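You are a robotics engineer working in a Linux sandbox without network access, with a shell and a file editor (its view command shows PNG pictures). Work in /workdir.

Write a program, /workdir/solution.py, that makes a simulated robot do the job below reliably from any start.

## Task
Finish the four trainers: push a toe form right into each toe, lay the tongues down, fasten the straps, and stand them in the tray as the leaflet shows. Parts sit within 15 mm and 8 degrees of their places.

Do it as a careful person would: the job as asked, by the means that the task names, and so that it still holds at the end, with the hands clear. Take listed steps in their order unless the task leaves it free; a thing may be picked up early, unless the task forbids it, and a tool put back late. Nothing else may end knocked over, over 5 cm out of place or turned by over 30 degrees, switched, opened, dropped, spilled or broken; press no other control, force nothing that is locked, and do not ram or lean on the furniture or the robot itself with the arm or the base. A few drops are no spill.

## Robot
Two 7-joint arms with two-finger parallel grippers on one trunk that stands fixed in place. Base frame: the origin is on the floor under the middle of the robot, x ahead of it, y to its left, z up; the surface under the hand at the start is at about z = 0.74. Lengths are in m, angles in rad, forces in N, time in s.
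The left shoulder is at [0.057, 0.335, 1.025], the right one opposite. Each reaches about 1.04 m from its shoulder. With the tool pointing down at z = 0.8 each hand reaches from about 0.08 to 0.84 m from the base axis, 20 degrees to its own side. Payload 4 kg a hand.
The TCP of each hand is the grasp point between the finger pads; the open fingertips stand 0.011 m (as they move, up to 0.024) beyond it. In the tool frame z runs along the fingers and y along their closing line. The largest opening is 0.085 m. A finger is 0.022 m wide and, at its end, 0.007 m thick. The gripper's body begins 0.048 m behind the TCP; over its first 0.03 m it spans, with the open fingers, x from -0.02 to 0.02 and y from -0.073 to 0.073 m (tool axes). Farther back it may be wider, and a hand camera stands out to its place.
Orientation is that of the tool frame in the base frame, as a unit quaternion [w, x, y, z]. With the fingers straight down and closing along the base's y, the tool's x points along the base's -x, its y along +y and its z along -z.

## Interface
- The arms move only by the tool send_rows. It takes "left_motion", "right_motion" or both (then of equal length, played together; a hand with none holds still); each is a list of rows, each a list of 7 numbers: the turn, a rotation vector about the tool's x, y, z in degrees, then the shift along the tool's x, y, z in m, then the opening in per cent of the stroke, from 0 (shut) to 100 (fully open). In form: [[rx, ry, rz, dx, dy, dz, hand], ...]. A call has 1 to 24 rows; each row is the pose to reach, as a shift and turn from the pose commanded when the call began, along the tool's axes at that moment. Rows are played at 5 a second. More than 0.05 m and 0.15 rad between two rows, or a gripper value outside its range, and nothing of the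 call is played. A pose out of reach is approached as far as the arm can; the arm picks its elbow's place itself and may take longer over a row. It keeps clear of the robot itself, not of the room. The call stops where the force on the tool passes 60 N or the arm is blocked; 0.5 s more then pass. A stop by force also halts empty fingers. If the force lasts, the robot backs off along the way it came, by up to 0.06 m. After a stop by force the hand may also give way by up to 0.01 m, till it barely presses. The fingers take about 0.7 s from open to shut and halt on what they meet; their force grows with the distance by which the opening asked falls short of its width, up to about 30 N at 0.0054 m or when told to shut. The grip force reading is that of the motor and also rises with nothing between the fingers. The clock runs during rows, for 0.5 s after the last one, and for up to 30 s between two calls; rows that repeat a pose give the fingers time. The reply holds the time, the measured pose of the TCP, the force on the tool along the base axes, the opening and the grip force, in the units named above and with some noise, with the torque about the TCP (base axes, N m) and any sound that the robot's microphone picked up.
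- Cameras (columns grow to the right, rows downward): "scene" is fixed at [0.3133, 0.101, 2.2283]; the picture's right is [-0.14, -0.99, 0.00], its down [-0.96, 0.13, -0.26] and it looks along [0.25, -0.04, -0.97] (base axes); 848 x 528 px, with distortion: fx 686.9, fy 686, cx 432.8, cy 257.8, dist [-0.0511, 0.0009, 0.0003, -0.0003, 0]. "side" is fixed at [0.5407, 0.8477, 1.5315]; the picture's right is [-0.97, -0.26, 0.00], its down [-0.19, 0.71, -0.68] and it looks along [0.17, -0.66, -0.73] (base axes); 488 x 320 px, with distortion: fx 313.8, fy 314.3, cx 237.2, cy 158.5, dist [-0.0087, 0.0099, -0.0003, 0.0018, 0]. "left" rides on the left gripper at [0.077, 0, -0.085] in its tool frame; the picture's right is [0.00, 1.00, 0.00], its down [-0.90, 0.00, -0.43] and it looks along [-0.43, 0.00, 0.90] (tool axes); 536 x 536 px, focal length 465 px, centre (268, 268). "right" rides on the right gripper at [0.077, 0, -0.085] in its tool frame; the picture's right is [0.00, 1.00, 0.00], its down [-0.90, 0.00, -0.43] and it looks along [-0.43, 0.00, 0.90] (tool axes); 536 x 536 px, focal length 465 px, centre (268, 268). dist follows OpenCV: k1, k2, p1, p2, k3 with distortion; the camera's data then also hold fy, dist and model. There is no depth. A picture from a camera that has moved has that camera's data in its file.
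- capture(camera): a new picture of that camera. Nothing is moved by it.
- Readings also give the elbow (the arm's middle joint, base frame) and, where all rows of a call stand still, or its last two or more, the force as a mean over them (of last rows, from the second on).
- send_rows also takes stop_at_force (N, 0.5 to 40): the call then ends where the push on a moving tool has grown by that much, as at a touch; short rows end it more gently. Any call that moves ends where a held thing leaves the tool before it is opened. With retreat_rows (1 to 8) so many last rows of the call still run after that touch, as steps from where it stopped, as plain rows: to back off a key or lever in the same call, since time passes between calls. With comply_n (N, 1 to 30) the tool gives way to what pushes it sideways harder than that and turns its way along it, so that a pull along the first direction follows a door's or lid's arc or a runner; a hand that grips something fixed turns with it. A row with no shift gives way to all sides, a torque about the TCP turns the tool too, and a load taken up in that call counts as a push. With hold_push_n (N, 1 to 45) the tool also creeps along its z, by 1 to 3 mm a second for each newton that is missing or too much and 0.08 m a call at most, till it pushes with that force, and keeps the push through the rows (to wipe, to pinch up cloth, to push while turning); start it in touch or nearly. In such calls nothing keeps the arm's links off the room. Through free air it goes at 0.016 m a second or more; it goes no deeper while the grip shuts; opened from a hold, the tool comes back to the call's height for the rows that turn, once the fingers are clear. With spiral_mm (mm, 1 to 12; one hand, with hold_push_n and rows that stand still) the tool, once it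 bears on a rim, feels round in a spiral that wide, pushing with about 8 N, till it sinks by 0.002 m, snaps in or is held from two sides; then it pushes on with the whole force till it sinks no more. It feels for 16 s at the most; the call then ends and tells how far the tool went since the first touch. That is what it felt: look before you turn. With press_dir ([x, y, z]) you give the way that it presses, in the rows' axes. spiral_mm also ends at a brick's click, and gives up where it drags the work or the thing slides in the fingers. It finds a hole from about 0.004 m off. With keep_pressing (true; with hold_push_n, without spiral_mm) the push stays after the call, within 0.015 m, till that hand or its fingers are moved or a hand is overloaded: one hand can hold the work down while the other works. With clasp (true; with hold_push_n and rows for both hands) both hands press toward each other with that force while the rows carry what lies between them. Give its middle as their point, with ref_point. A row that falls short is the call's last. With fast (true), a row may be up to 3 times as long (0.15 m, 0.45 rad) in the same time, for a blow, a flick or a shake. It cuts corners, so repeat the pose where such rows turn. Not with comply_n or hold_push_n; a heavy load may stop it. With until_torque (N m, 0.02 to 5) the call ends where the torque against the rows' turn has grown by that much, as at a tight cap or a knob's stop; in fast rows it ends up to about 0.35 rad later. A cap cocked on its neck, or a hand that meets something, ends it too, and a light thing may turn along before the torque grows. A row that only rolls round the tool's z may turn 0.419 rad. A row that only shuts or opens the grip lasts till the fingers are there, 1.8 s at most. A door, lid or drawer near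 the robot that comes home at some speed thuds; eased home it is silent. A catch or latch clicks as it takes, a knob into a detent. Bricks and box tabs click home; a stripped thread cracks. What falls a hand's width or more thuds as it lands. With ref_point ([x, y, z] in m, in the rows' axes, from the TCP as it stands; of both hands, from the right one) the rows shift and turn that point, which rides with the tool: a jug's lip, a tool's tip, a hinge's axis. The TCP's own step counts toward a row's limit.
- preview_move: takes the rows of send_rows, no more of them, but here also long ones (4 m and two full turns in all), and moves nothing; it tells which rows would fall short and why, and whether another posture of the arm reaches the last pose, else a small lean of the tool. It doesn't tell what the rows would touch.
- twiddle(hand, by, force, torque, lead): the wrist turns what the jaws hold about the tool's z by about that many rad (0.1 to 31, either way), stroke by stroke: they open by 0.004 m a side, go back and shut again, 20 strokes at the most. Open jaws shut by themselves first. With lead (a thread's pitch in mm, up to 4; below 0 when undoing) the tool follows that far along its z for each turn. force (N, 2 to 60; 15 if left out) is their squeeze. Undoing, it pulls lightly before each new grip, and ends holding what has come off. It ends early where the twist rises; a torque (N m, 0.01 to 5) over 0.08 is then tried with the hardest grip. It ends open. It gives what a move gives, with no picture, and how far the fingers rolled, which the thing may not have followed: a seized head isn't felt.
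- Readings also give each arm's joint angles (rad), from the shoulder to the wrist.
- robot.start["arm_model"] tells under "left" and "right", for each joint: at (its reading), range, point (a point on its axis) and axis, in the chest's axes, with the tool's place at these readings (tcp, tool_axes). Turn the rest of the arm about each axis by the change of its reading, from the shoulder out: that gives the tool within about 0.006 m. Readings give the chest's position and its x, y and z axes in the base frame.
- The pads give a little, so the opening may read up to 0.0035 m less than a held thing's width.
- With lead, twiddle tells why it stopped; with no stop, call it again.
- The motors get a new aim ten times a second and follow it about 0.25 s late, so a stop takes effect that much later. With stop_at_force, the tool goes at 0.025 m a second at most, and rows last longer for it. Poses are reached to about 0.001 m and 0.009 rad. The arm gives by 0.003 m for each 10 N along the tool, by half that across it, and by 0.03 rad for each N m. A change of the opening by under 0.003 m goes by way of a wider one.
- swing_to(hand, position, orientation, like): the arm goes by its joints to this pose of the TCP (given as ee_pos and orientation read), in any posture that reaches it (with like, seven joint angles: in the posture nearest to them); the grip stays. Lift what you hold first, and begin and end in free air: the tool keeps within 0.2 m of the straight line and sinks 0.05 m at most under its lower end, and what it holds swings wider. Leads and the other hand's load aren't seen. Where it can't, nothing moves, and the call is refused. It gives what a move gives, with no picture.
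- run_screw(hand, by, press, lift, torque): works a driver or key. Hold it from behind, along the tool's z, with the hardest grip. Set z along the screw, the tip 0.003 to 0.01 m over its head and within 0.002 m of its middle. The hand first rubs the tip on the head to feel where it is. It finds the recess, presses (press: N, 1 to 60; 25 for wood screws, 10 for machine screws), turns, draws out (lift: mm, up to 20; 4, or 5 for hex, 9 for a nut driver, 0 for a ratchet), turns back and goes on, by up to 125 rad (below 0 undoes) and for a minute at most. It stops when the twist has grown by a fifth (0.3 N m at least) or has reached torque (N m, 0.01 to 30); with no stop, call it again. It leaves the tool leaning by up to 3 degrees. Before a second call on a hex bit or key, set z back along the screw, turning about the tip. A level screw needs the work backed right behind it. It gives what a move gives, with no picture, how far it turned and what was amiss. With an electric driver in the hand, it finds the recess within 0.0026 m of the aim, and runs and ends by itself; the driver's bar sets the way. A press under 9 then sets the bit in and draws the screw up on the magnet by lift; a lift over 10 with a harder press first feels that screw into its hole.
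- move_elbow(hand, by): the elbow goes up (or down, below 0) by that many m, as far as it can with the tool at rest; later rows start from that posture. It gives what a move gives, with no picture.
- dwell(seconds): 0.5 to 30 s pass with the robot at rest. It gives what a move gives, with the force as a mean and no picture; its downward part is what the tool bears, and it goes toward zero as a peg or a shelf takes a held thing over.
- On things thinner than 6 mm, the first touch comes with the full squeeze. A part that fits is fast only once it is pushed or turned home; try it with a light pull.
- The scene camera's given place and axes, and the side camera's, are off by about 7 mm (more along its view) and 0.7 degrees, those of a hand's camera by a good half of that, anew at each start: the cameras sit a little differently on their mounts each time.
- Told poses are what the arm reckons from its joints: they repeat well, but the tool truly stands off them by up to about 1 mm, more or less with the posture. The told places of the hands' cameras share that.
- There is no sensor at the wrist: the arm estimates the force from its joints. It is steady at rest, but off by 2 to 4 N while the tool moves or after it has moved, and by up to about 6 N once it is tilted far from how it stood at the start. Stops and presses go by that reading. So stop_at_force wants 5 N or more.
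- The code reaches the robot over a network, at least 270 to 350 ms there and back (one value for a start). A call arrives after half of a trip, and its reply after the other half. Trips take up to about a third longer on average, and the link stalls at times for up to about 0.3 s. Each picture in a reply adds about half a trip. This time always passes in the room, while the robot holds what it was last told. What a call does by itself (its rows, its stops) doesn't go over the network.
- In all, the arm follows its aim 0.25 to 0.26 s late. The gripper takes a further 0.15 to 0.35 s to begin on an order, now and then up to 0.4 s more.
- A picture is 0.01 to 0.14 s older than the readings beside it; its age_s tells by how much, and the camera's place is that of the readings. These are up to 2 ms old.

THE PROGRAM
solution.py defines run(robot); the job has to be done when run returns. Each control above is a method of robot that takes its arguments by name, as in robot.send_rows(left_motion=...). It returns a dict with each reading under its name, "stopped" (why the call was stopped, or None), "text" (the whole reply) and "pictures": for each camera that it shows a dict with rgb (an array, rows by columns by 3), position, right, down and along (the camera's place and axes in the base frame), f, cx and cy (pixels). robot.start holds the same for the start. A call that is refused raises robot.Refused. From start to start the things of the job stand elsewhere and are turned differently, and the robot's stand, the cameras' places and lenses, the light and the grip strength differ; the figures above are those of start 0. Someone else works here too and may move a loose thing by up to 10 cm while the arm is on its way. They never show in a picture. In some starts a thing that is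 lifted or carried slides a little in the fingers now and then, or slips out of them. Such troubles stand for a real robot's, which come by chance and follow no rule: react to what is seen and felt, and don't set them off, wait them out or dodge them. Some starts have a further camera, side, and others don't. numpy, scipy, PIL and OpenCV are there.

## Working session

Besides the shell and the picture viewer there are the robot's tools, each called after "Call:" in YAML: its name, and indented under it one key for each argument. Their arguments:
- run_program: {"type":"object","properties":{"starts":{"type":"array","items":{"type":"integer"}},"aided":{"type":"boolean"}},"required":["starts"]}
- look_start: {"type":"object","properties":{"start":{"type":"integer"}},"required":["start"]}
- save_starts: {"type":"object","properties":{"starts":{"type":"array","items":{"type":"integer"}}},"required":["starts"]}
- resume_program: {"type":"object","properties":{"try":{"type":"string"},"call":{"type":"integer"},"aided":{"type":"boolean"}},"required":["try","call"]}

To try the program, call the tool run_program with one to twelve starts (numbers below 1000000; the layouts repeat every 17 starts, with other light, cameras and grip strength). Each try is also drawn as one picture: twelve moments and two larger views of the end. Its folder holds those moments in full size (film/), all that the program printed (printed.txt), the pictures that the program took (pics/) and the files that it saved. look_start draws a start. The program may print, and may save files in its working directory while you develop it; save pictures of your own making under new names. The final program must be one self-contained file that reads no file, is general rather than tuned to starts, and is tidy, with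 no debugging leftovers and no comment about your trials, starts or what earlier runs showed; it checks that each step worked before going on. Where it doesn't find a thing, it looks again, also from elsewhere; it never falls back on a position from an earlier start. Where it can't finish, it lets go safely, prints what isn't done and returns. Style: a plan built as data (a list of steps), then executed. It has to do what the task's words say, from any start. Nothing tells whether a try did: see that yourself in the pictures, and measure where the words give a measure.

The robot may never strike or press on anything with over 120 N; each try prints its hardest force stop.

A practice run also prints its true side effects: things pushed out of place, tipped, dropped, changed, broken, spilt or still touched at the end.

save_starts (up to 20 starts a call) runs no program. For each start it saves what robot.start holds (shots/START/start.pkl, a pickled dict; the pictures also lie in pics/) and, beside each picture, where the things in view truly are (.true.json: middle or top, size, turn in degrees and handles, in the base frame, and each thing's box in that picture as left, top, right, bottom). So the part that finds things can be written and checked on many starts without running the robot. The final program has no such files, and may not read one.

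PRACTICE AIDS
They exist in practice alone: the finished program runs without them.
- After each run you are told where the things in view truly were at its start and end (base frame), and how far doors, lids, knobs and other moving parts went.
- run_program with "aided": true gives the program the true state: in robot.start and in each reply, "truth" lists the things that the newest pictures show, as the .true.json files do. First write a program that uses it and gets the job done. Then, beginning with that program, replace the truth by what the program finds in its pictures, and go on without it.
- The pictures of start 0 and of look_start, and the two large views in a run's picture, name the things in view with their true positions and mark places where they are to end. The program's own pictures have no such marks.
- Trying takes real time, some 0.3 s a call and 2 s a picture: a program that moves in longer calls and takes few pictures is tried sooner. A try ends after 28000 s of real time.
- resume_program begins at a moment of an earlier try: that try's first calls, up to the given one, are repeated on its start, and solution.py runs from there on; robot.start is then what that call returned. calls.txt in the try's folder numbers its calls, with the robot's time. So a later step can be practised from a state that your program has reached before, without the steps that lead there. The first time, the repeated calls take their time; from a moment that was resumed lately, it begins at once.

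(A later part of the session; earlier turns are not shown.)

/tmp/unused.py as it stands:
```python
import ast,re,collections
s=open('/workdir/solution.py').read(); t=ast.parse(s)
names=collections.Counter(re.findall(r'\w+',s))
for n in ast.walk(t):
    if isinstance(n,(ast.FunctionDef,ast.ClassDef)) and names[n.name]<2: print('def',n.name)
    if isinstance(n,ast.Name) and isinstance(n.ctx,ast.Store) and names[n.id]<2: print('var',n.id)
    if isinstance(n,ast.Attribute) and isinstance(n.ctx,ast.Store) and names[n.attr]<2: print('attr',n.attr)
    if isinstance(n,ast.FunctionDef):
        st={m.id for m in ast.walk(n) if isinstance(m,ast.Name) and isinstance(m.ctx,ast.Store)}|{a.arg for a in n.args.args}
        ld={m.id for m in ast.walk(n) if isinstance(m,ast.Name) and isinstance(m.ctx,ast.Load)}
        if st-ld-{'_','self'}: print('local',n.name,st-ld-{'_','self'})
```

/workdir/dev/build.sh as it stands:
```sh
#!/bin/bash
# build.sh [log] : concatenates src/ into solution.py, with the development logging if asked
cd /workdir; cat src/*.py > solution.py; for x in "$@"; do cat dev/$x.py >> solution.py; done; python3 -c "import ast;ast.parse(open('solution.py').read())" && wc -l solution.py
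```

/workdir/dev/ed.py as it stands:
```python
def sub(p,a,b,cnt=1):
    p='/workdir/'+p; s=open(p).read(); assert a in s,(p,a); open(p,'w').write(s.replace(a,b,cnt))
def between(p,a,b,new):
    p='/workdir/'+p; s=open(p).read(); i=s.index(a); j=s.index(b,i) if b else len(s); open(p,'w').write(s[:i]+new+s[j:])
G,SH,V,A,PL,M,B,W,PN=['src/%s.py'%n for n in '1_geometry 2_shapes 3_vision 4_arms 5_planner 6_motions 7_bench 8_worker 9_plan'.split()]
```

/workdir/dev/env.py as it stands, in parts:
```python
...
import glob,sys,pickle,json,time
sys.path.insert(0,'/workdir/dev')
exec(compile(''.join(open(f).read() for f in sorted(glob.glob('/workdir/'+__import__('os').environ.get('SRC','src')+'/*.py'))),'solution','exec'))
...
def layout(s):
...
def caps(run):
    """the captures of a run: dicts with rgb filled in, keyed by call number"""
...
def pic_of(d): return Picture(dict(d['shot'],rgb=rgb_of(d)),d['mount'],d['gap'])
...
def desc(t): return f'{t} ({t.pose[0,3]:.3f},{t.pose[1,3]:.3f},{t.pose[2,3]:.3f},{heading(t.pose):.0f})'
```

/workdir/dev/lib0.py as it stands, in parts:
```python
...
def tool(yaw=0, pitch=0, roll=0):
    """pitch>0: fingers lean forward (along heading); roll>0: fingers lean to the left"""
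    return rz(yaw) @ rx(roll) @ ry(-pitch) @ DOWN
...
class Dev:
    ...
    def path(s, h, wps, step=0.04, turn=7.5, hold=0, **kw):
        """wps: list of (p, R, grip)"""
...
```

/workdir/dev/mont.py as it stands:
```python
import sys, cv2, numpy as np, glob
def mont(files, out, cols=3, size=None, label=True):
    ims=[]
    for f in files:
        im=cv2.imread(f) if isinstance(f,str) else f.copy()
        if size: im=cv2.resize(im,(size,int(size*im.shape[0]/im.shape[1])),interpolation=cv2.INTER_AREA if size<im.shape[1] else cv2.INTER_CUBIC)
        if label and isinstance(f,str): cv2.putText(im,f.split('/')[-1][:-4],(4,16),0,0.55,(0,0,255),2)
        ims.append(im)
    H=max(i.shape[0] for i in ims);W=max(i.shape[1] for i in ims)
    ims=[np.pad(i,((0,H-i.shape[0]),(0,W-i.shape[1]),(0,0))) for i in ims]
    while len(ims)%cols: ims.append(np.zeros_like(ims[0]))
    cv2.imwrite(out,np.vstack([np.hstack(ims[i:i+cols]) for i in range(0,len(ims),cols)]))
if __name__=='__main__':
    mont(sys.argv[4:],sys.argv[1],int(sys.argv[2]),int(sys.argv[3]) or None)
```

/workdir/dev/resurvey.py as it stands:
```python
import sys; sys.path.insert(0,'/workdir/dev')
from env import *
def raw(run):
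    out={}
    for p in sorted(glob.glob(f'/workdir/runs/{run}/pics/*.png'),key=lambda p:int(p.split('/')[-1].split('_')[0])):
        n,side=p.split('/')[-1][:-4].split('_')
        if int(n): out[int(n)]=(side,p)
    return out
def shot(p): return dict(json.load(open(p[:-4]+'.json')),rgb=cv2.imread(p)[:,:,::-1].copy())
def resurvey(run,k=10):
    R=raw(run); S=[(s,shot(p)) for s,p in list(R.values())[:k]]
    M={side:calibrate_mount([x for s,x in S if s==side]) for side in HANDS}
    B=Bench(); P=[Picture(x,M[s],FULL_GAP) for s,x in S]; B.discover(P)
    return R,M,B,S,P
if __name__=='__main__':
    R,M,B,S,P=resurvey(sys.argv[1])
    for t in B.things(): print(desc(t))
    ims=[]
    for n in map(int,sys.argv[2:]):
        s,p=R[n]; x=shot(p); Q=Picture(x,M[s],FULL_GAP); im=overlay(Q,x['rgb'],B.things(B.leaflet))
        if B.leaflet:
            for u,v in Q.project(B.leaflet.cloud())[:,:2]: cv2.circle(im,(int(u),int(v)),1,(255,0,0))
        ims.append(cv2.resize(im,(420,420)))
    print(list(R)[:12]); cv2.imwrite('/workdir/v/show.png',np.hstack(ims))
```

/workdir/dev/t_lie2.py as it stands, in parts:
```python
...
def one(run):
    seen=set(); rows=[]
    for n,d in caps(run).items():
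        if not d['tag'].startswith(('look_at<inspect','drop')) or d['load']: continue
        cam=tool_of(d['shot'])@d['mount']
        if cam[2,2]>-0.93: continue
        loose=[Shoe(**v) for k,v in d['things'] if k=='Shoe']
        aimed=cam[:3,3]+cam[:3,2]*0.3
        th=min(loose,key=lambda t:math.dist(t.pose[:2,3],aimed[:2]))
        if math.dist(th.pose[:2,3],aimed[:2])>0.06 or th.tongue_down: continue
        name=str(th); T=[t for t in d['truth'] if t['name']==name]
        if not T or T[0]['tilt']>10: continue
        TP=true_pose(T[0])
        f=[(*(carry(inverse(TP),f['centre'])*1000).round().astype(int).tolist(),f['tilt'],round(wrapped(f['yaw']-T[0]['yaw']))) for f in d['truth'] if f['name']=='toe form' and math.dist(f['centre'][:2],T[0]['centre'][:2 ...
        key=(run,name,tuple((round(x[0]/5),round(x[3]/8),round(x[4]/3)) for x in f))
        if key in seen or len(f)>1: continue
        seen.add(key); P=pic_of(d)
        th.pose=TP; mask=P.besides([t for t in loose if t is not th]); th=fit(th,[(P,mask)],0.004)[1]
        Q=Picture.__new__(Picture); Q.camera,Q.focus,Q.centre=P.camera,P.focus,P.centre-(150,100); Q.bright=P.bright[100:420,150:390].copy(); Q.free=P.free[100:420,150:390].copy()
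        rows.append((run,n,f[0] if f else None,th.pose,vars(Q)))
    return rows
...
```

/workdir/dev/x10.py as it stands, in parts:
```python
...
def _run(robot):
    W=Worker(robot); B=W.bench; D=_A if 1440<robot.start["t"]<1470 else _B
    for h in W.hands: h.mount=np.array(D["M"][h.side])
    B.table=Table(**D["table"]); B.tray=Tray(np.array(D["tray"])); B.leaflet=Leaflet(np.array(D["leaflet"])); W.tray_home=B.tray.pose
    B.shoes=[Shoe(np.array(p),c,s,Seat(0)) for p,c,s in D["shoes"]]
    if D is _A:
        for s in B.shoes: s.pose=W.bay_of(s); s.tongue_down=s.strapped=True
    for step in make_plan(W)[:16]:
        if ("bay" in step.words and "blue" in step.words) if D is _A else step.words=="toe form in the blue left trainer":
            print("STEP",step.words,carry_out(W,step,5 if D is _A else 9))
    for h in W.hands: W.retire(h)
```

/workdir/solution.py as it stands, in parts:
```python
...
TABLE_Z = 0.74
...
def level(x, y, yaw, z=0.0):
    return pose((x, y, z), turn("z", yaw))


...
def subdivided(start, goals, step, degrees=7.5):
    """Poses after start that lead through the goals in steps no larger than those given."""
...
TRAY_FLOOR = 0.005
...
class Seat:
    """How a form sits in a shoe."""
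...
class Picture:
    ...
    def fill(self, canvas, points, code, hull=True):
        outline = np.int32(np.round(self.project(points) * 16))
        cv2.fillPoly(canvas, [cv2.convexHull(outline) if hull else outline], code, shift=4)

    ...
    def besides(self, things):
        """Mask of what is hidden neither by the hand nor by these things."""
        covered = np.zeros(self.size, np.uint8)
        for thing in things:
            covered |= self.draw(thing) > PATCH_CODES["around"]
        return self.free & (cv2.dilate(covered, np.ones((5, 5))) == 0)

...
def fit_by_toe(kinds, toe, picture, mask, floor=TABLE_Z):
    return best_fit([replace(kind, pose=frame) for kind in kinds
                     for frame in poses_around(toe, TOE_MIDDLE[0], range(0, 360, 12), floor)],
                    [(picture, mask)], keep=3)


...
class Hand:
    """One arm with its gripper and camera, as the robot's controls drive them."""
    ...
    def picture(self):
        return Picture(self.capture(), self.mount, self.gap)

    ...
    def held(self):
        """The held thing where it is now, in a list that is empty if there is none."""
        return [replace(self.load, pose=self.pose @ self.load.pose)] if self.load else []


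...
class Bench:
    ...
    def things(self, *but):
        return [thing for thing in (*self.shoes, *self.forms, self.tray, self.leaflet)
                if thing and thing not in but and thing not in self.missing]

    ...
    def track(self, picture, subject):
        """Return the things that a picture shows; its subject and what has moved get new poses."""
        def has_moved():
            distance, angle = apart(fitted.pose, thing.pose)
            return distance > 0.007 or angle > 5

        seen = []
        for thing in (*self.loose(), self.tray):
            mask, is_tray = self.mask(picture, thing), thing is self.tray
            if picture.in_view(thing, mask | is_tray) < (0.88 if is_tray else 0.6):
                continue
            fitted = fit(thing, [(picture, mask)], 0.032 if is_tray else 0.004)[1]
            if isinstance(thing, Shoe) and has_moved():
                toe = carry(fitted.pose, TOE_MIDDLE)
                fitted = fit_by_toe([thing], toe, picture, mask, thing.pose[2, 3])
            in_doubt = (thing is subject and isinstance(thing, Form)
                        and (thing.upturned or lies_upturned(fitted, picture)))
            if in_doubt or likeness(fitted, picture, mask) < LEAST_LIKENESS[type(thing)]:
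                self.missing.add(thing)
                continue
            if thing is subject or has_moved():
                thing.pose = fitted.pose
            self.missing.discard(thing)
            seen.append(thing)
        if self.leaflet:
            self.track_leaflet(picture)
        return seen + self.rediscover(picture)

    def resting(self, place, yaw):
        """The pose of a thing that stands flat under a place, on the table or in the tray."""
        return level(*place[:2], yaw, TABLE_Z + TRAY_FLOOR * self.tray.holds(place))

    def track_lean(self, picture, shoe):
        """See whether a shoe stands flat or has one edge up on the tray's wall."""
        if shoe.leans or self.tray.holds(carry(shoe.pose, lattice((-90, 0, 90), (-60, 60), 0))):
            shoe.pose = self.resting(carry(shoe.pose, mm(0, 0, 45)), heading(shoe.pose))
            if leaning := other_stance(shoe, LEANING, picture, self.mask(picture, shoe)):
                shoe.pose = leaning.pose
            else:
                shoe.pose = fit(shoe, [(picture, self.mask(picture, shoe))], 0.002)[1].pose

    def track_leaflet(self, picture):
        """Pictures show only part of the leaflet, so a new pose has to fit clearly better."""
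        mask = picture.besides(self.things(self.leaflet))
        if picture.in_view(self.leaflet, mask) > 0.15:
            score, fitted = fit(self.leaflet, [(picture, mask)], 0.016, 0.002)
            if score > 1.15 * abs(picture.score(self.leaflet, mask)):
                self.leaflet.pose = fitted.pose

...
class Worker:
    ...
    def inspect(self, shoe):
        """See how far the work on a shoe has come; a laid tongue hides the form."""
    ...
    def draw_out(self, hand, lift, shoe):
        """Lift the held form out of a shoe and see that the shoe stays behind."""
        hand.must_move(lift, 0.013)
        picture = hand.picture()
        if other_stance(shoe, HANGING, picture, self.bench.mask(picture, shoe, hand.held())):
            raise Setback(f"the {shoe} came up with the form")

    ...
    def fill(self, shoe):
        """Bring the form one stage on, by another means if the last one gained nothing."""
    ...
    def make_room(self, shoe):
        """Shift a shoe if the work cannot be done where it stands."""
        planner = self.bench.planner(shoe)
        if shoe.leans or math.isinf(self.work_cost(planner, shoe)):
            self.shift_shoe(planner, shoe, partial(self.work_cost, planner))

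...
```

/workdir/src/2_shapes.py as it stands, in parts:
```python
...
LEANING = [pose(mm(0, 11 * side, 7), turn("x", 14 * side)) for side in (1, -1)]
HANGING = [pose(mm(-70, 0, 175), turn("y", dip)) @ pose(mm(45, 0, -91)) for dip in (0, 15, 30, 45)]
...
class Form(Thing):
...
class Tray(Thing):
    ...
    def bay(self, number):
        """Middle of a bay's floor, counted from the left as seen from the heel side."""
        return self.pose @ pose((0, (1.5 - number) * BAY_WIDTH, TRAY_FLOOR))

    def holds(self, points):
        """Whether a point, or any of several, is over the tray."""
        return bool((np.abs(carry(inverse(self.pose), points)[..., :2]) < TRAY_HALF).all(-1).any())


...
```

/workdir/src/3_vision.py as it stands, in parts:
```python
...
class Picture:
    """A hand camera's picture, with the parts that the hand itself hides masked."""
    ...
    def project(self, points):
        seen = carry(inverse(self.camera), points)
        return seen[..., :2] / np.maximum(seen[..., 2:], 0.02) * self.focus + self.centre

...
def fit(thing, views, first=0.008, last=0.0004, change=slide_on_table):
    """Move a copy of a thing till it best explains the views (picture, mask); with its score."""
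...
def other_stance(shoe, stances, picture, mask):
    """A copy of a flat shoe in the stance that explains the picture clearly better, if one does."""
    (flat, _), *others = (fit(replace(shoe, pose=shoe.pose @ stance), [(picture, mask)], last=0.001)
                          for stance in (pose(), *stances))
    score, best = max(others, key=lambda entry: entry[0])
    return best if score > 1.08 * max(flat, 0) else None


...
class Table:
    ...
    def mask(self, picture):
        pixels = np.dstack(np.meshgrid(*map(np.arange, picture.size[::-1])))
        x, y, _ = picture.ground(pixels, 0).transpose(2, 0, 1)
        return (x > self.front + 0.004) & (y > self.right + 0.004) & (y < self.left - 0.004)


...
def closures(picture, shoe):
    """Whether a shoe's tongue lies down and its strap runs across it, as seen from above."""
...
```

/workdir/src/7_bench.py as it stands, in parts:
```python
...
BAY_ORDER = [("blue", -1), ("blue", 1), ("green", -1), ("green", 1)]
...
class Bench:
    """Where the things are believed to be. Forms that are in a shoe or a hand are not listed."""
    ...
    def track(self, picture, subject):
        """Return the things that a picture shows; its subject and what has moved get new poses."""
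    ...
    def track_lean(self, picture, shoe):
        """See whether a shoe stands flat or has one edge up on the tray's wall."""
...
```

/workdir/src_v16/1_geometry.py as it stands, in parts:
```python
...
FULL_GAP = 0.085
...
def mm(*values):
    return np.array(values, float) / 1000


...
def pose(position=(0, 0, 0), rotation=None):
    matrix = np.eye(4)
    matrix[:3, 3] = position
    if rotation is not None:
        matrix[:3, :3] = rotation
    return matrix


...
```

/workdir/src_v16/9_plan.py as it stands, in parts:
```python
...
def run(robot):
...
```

```bash
cd /workdir; cat > dev/lean2.py <<'EOF'
import sys; sys.path.insert(0,'/workdir/dev')
from resurvey import *
from multiprocessing import Pool
import env
def ratio(shoe,st,P,m):
    r=[fit(replace(shoe,pose=shoe.pose@s),[(P,m)],last=0.001)[0] for s in (pose(),*st)]; return round(max(r[1:])/r[0],2)
def bench(d):
    B=Bench()
    for k,v in d['things']:
        t=getattr(env,k)(**v)
        if k=='Shoe': B.shoes.append(t)
        elif k=='Form': B.forms.append(t)
        elif k=='Tray': B.tray=t
    return B
def one(run):
    if run.startswith('053'):
        R,M,B,S,P=resurvey(run); shoe=next(s for s in B.shoes if str(s).startswith('blue left')); B.forms=[]; out=[]
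        if run.endswith('199'):
            for s in B.shoes: s.pose=B.tray.bay(BAY_ORDER.index((s.colour,s.side))); s.tongue_down=s.strapped=True
        else:
            s,p=R[568]; Q=Picture(shot(p),M[s],0.075)
            out.append([bool(other_stance(x,HANGING,Q,Q.free)) for x in (shoe,*(replace(shoe,pose=shoe.pose@pose(mm(25,0,-z))) for z in (30,50,84)))])
        for n in (699,699,699) if run.endswith('199') else (545,563,583,611,628,646,663,545):
            s,p=R[n]; Q=Picture(shot(p),M[s],FULL_GAP); seen=shoe in B.track(Q,shoe); B.track_lean(Q,shoe)
            out.append(f'\n{n} {seen} {desc(shoe)} {shoe.leans} {closures(Q,shoe)}')
        return run,*out
    L,H=[],[]
    for n,d in caps(run).items():
        ins=d['tag'].startswith('look_at<inspect'); gl=d['tag'].startswith('glance<insert_form')
        if not(ins or gl): continue
        B=bench(d); P=pic_of(d); shoe=min(B.shoes,key=lambda x:np.abs(P.project(x.pose[:3,3])-268).sum())
        if gl:
            f=Form(**d['load'][1]); f.pose=P.tool@f.pose; H.append(ratio(shoe,HANGING,P,B.mask(P,shoe,[f])))
        elif B.tray.holds(shoe.pose[:3,3]):
            b=shoe.pose; B.track_lean(P,shoe); L.append(f'T{int(shoe.leans)}:{np.linalg.norm((b-shoe.pose)[:3,3])*1000:.1f}')
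        elif n%3==0: L.append(ratio(shoe,LEANING,P,B.mask(P,shoe)))
    return run,*L,'|',*H
with Pool(2) as p:
    for l in p.imap(one,sys.argv[1:]): print(*l,flush=True)
EOF
export OMP_NUM_THREADS=1 OPENBLAS_NUM_THREADS=1; time timeout 150 python3 dev/lean2.py 053_start{199,200} 051_start{189,190,191,192,193,194,195,196}
```

```text
053_start199 
699 True blue left trainer (0.634,0.257,0.753,4) True (True, True) 
699 True blue left trainer (0.634,0.257,0.752,4) True (True, True) 
699 True blue left trainer (0.634,0.257,0.752,4) True (True, True)
053_start200 [False, False, True, True] 
545 True blue left trainer (0.712,0.368,0.740,5) False (False, False) 
563 True blue left trainer (0.712,0.368,0.740,4) False (False, False) 
583 True blue left trainer (0.701,0.321,0.748,9) True (False, False) 
611 True blue left trainer (0.702,0.321,0.747,9) True (False, False) 
628 True blue left trainer (0.702,0.321,0.747,9) True (False, False) 
646 True blue left trainer (0.702,0.321,0.747,9) True (False, False) 
663 True blue left trainer (0.700,0.324,0.747,6) True (False, False) 
545 True blue left trainer (0.711,0.368,0.747,5) False (False, False)
051_start189 0.7 0.72 0.67 0.7 0.73 0.7 0.78 0.72 0.72 0.79 0.71 0.72 0.79 T0:0.7 0.73 T0:2.2 T0:1.4 0.73 T0:2.0 T0:1.5 T0:0.4 T0:0.0 T0:0.0 T0:0.0 T0:0.0 T0:0.0 T0:0.5 T0:1.4 T0:0.5 T0:0.7 T0:0.1 T0:0.0 T0:0.5 T0:0.0 T0:0.3 | 0.53 0.34 0.35 0.92 0.71
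051_start190 0.74 0.74 0.75 0.72 0.72 0.79 0.73 0.74 0.8 0.73 0.74 0.8 T0:0.5 T0:1.8 T0:2.5 T0:0.9 T0:0.0 T0:0.0 T0:0.0 T0:0.3 T0:1.0 T0:0.3 T0:0.0 T0:0.0 T0:0.3 T0:0.0 T0:0.0 T0:0.0 T0:0.6 T0:1.0 T0:1.0 T0:1.1 | 0.36 0.21 0.47 1.46
051_start191 0.73 0.73 0.8 0.79 0.73 0.74 0.74 0.73 0.73 0.74 0.75 T0:0.6 T0:2.5 T0:0.8 T0:5.0 T0:0.0 T0:0.0 T0:0.0 T0:0.4 T0:2.1 T0:0.1 T0:0.0 T0:0.5 T0:2.2 T0:0.6 T0:0.0 T0:0.0 T0:0.2 T0:0.3 T0:0.0 T0:0.0 | 0.39 0.48 0.99 0.68
051_start192 0.78 0.79 0.68 0.74 0.77 0.78 0.78 0.78 0.8 0.79 0.78 0.77 0.78 T0:0.3 0.78 T0:1.5 T0:1.1 T0:0.3 T0:0.5 T0:1.0 T0:0.4 T0:0.0 T0:0.0 T0:0.0 T0:0.0 T0:0.0 T0:0.2 T0:0.3 T0:0.0 T0:0.3 T0:0.5 T0:0.0 T0:0.0 T0:0.0 | 0.63 0.31 0.78 0.99
051_start193 0.72 0.69 0.76 0.77 0.71 0.75 0.76 0.79 0.69 0.73 0.78 0.79 0.73 0.73 0.74 0.8 T0:1.1 0.74 T0:1.4 T0:1.1 0.77 T0:1.6 T0:1.2 T0:0.5 T0:0.0 T0:0.0 T0:1.3 T0:1.0 T0:1.0 T0:0.5 T0:0.8 T0:0.5 T0:1.0 T0:0.0 T0:0.5 T0:0.0 T0:0.0 T0:0.0 | 0.35 0.37 1.2 0.96
051_start194 0.74 0.75 0.7 0.76 0.77 0.74 0.76 0.69 0.75 0.76 0.75 0.75 T0:1.3 T0:0.6 0.74 T0:1.5 T0:1.6 0.76 T0:0.6 T0:2.6 T0:0.5 T0:0.7 T0:0.4 T0:0.5 T0:0.0 T0:0.6 T0:0.0 T0:0.7 T0:0.2 T0:1.0 T0:0.5 T0:0.0 T0:0.0 T0:1.0 T0:1.0 T0:0.0 T0:0.5 | 0.69 0.32 0.79 1.01
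051_start195 0.75 0.74 0.72 0.69 0.77 0.77 0.77 0.76 0.71 0.76 0.79 0.71 0.76 T0:1.4 0.77 T0:1.0 T0:2.2 0.75 T0:1.4 T0:0.5 T0:0.0 T0:0.0 T0:0.0 T0:0.6 T0:0.5 T0:0.0 T0:0.0 T0:1.0 T0:0.6 T0:0.5 T0:0.5 T0:0.0 T0:0.6 T0:0.4 T0:1.0 | 0.39 0.55 0.62 0.99
051_start196 0.73 0.79 0.79 0.72 0.73 0.8 0.73 0.73 0.8 0.81 0.73 0.81 T0:1.7 T0:0.9 0.78 T0:1.2 T0:1.1 T0:0.2 T0:0.0 T0:0.5 T0:0.5 T0:0.5 T0:0.0 T0:0.0 T0:0.0 T0:0.7 T0:0.0 T0:0.0 T0:0.0 T0:0.6 T0:0.5 T0:0.0 T0:0.2 | 0.42 0.27 0.79 1.46
real	1m51.893s
user	3m28.952s
sys	0m1.622s
```

```bash
cd /workdir; cat > /tmp/e.py <<'EOF'
import sys; sys.path.insert(0,'/workdir/dev')
from ed import *
sub(W,'''        if other_stance(shoe, HANGING, picture, self.bench.mask(picture, shoe, hand.held())):
''','''        mask = picture.besides(self.bench.things(shoe) + hand.held())
        if other_stance(shoe, HANGING, picture, mask):
''')
sub(B,'''                fitted = fit_by_toe([thing], toe, picture, mask, thing.pose[2, 3])
''','''                fitted = fit_by_toe([thing], toe, picture, mask, self.floor(thing.pose[:3, 3]))
''')
between(B,'    def resting(','    def track_lean(','''    def floor(self, place):
        return TABLE_Z + TRAY_FLOOR * self.tray.holds(place)

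    def resting(self, place, yaw):
        """The pose of a thing that stands flat under a place, on the table or in the tray."""
        return level(*place[:2], yaw, self.floor(place))

''')
between(B,'            if leaning := other_stance','    def track_leaflet(','''            mask = self.mask(picture, shoe)
            shoe.pose = (other_stance(shoe, LEANING, picture, mask)
                         or fit(shoe, [(picture, mask)], 0.002)[1]).pose

''')
sub('dev/lean2.py','B.mask(P,shoe,[f])','P.besides(B.things(shoe)+[f])')
sub('dev/lean2.py','if not(ins or gl)','if not gl')
EOF
python3 /tmp/e.py; export OMP_NUM_THREADS=1 OPENBLAS_NUM_THREADS=1; time timeout 100 python3 dev/lean2.py 053_start200 051_start{189,190,191,192,193,194,195,196}; cat > /tmp/t.py <<'EOF'
import sys; sys.path.insert(0,'/workdir/dev')
from resurvey import *
R,M,B,S,P=resurvey('053_start200'); W=Worker(layout(13)[0]); W.bench=B; B.forms=[]
shoe=next(s for s in B.shoes if str(s).startswith('blue left')); shoe.seat=Seat(); n=[563]
def move(h,goals,step=0.03,touch=None):
    subdivided(h.asked_pose,goals,step); h.pose=h.asked_pose=goals[-1] if len(goals) else h.pose; h.gap=h.asked_gap+(0.02 if h.asked_gap<0.002 else 0.005 if h.asked_gap<0.07 else 0); return True
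Hand.move=move; Hand.swing=lambda h,g,p: move(h,[g]); Hand.picture=lambda h: Picture(shot(R[n[0]][1]),M['left'],FULL_GAP)
W.inspect(shoe); print(shoe.seat,shoe.leans,W.unseen); W.fill(shoe); print('extracted',B.forms); B.forms=[]; n[0]=583
W.inspect(shoe); print(shoe.seat,shoe.leans,desc(shoe)); W.look_at=lambda t:None; W.make_room(shoe); print(shoe.leans,desc(shoe))
EOF
time python3 /tmp/t.py 2>&1 | tail -12 | cut -c1-200; dev/build.sh; awk 'length>100' solution.py; python3 /tmp/unused.py
```

```text
053_start200 [False, False, True, True] 
545 True blue left trainer (0.712,0.368,0.740,5) False (False, False) 
563 True blue left trainer (0.712,0.368,0.740,4) False (False, False) 
583 True blue left trainer (0.701,0.321,0.748,9) True (False, False) 
611 True blue left trainer (0.702,0.321,0.747,9) True (False, False) 
628 True blue left trainer (0.702,0.321,0.747,9) True (False, False) 
646 True blue left trainer (0.702,0.321,0.747,9) True (False, False) 
663 True blue left trainer (0.700,0.324,0.747,6) True (False, False) 
545 True blue left trainer (0.712,0.368,0.740,5) False (False, False)
051_start189 | 0.53 0.34 0.35 0.52 0.56
051_start190 | 0.36 0.21 0.45 0.75
051_start191 | 0.39 0.48 0.55 0.48
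051_start192 | 0.63 0.31 0.43 0.59
051_start193 | 0.35 0.37 0.67 0.63
051_start194 | 0.69 0.32 0.37 0.55
051_start195 | 0.39 0.55 0.42 0.67
051_start196 | 0.42 0.27 0.37 0.7
Seat(shortfall=inf, skew=0.0, lie='rolled') False Counter()
extracted [Form(pose=array([[ 0.966,  0.259,  0.   ,  0.77 ],
       [-0.259,  0.966,  0.   ,  0.152],
       [ 0.   ,  0.   ,  1.   ,  0.745],
       [ 0.   ,  0.   ,  0.   ,  1.   ]]), upturned=False, tries=0)]
None True blue left trainer (0.702,0.321,0.748,9)
False blue left trainer (0.702,0.351,0.740,9)
2516 solution.py
real	0m37.332s
user	1m0.663s
sys	0m0.552s

real	0m27.171s
user	0m25.620s
sys	0m0.520s
```

```bash
cd /workdir; cp -r src src_v17; cp solution.py solution_v17.py; tail -3 solution.py
```

```text
    for hand in worker.hands:
        with suppress(Setback):
            worker.retire(hand)
```

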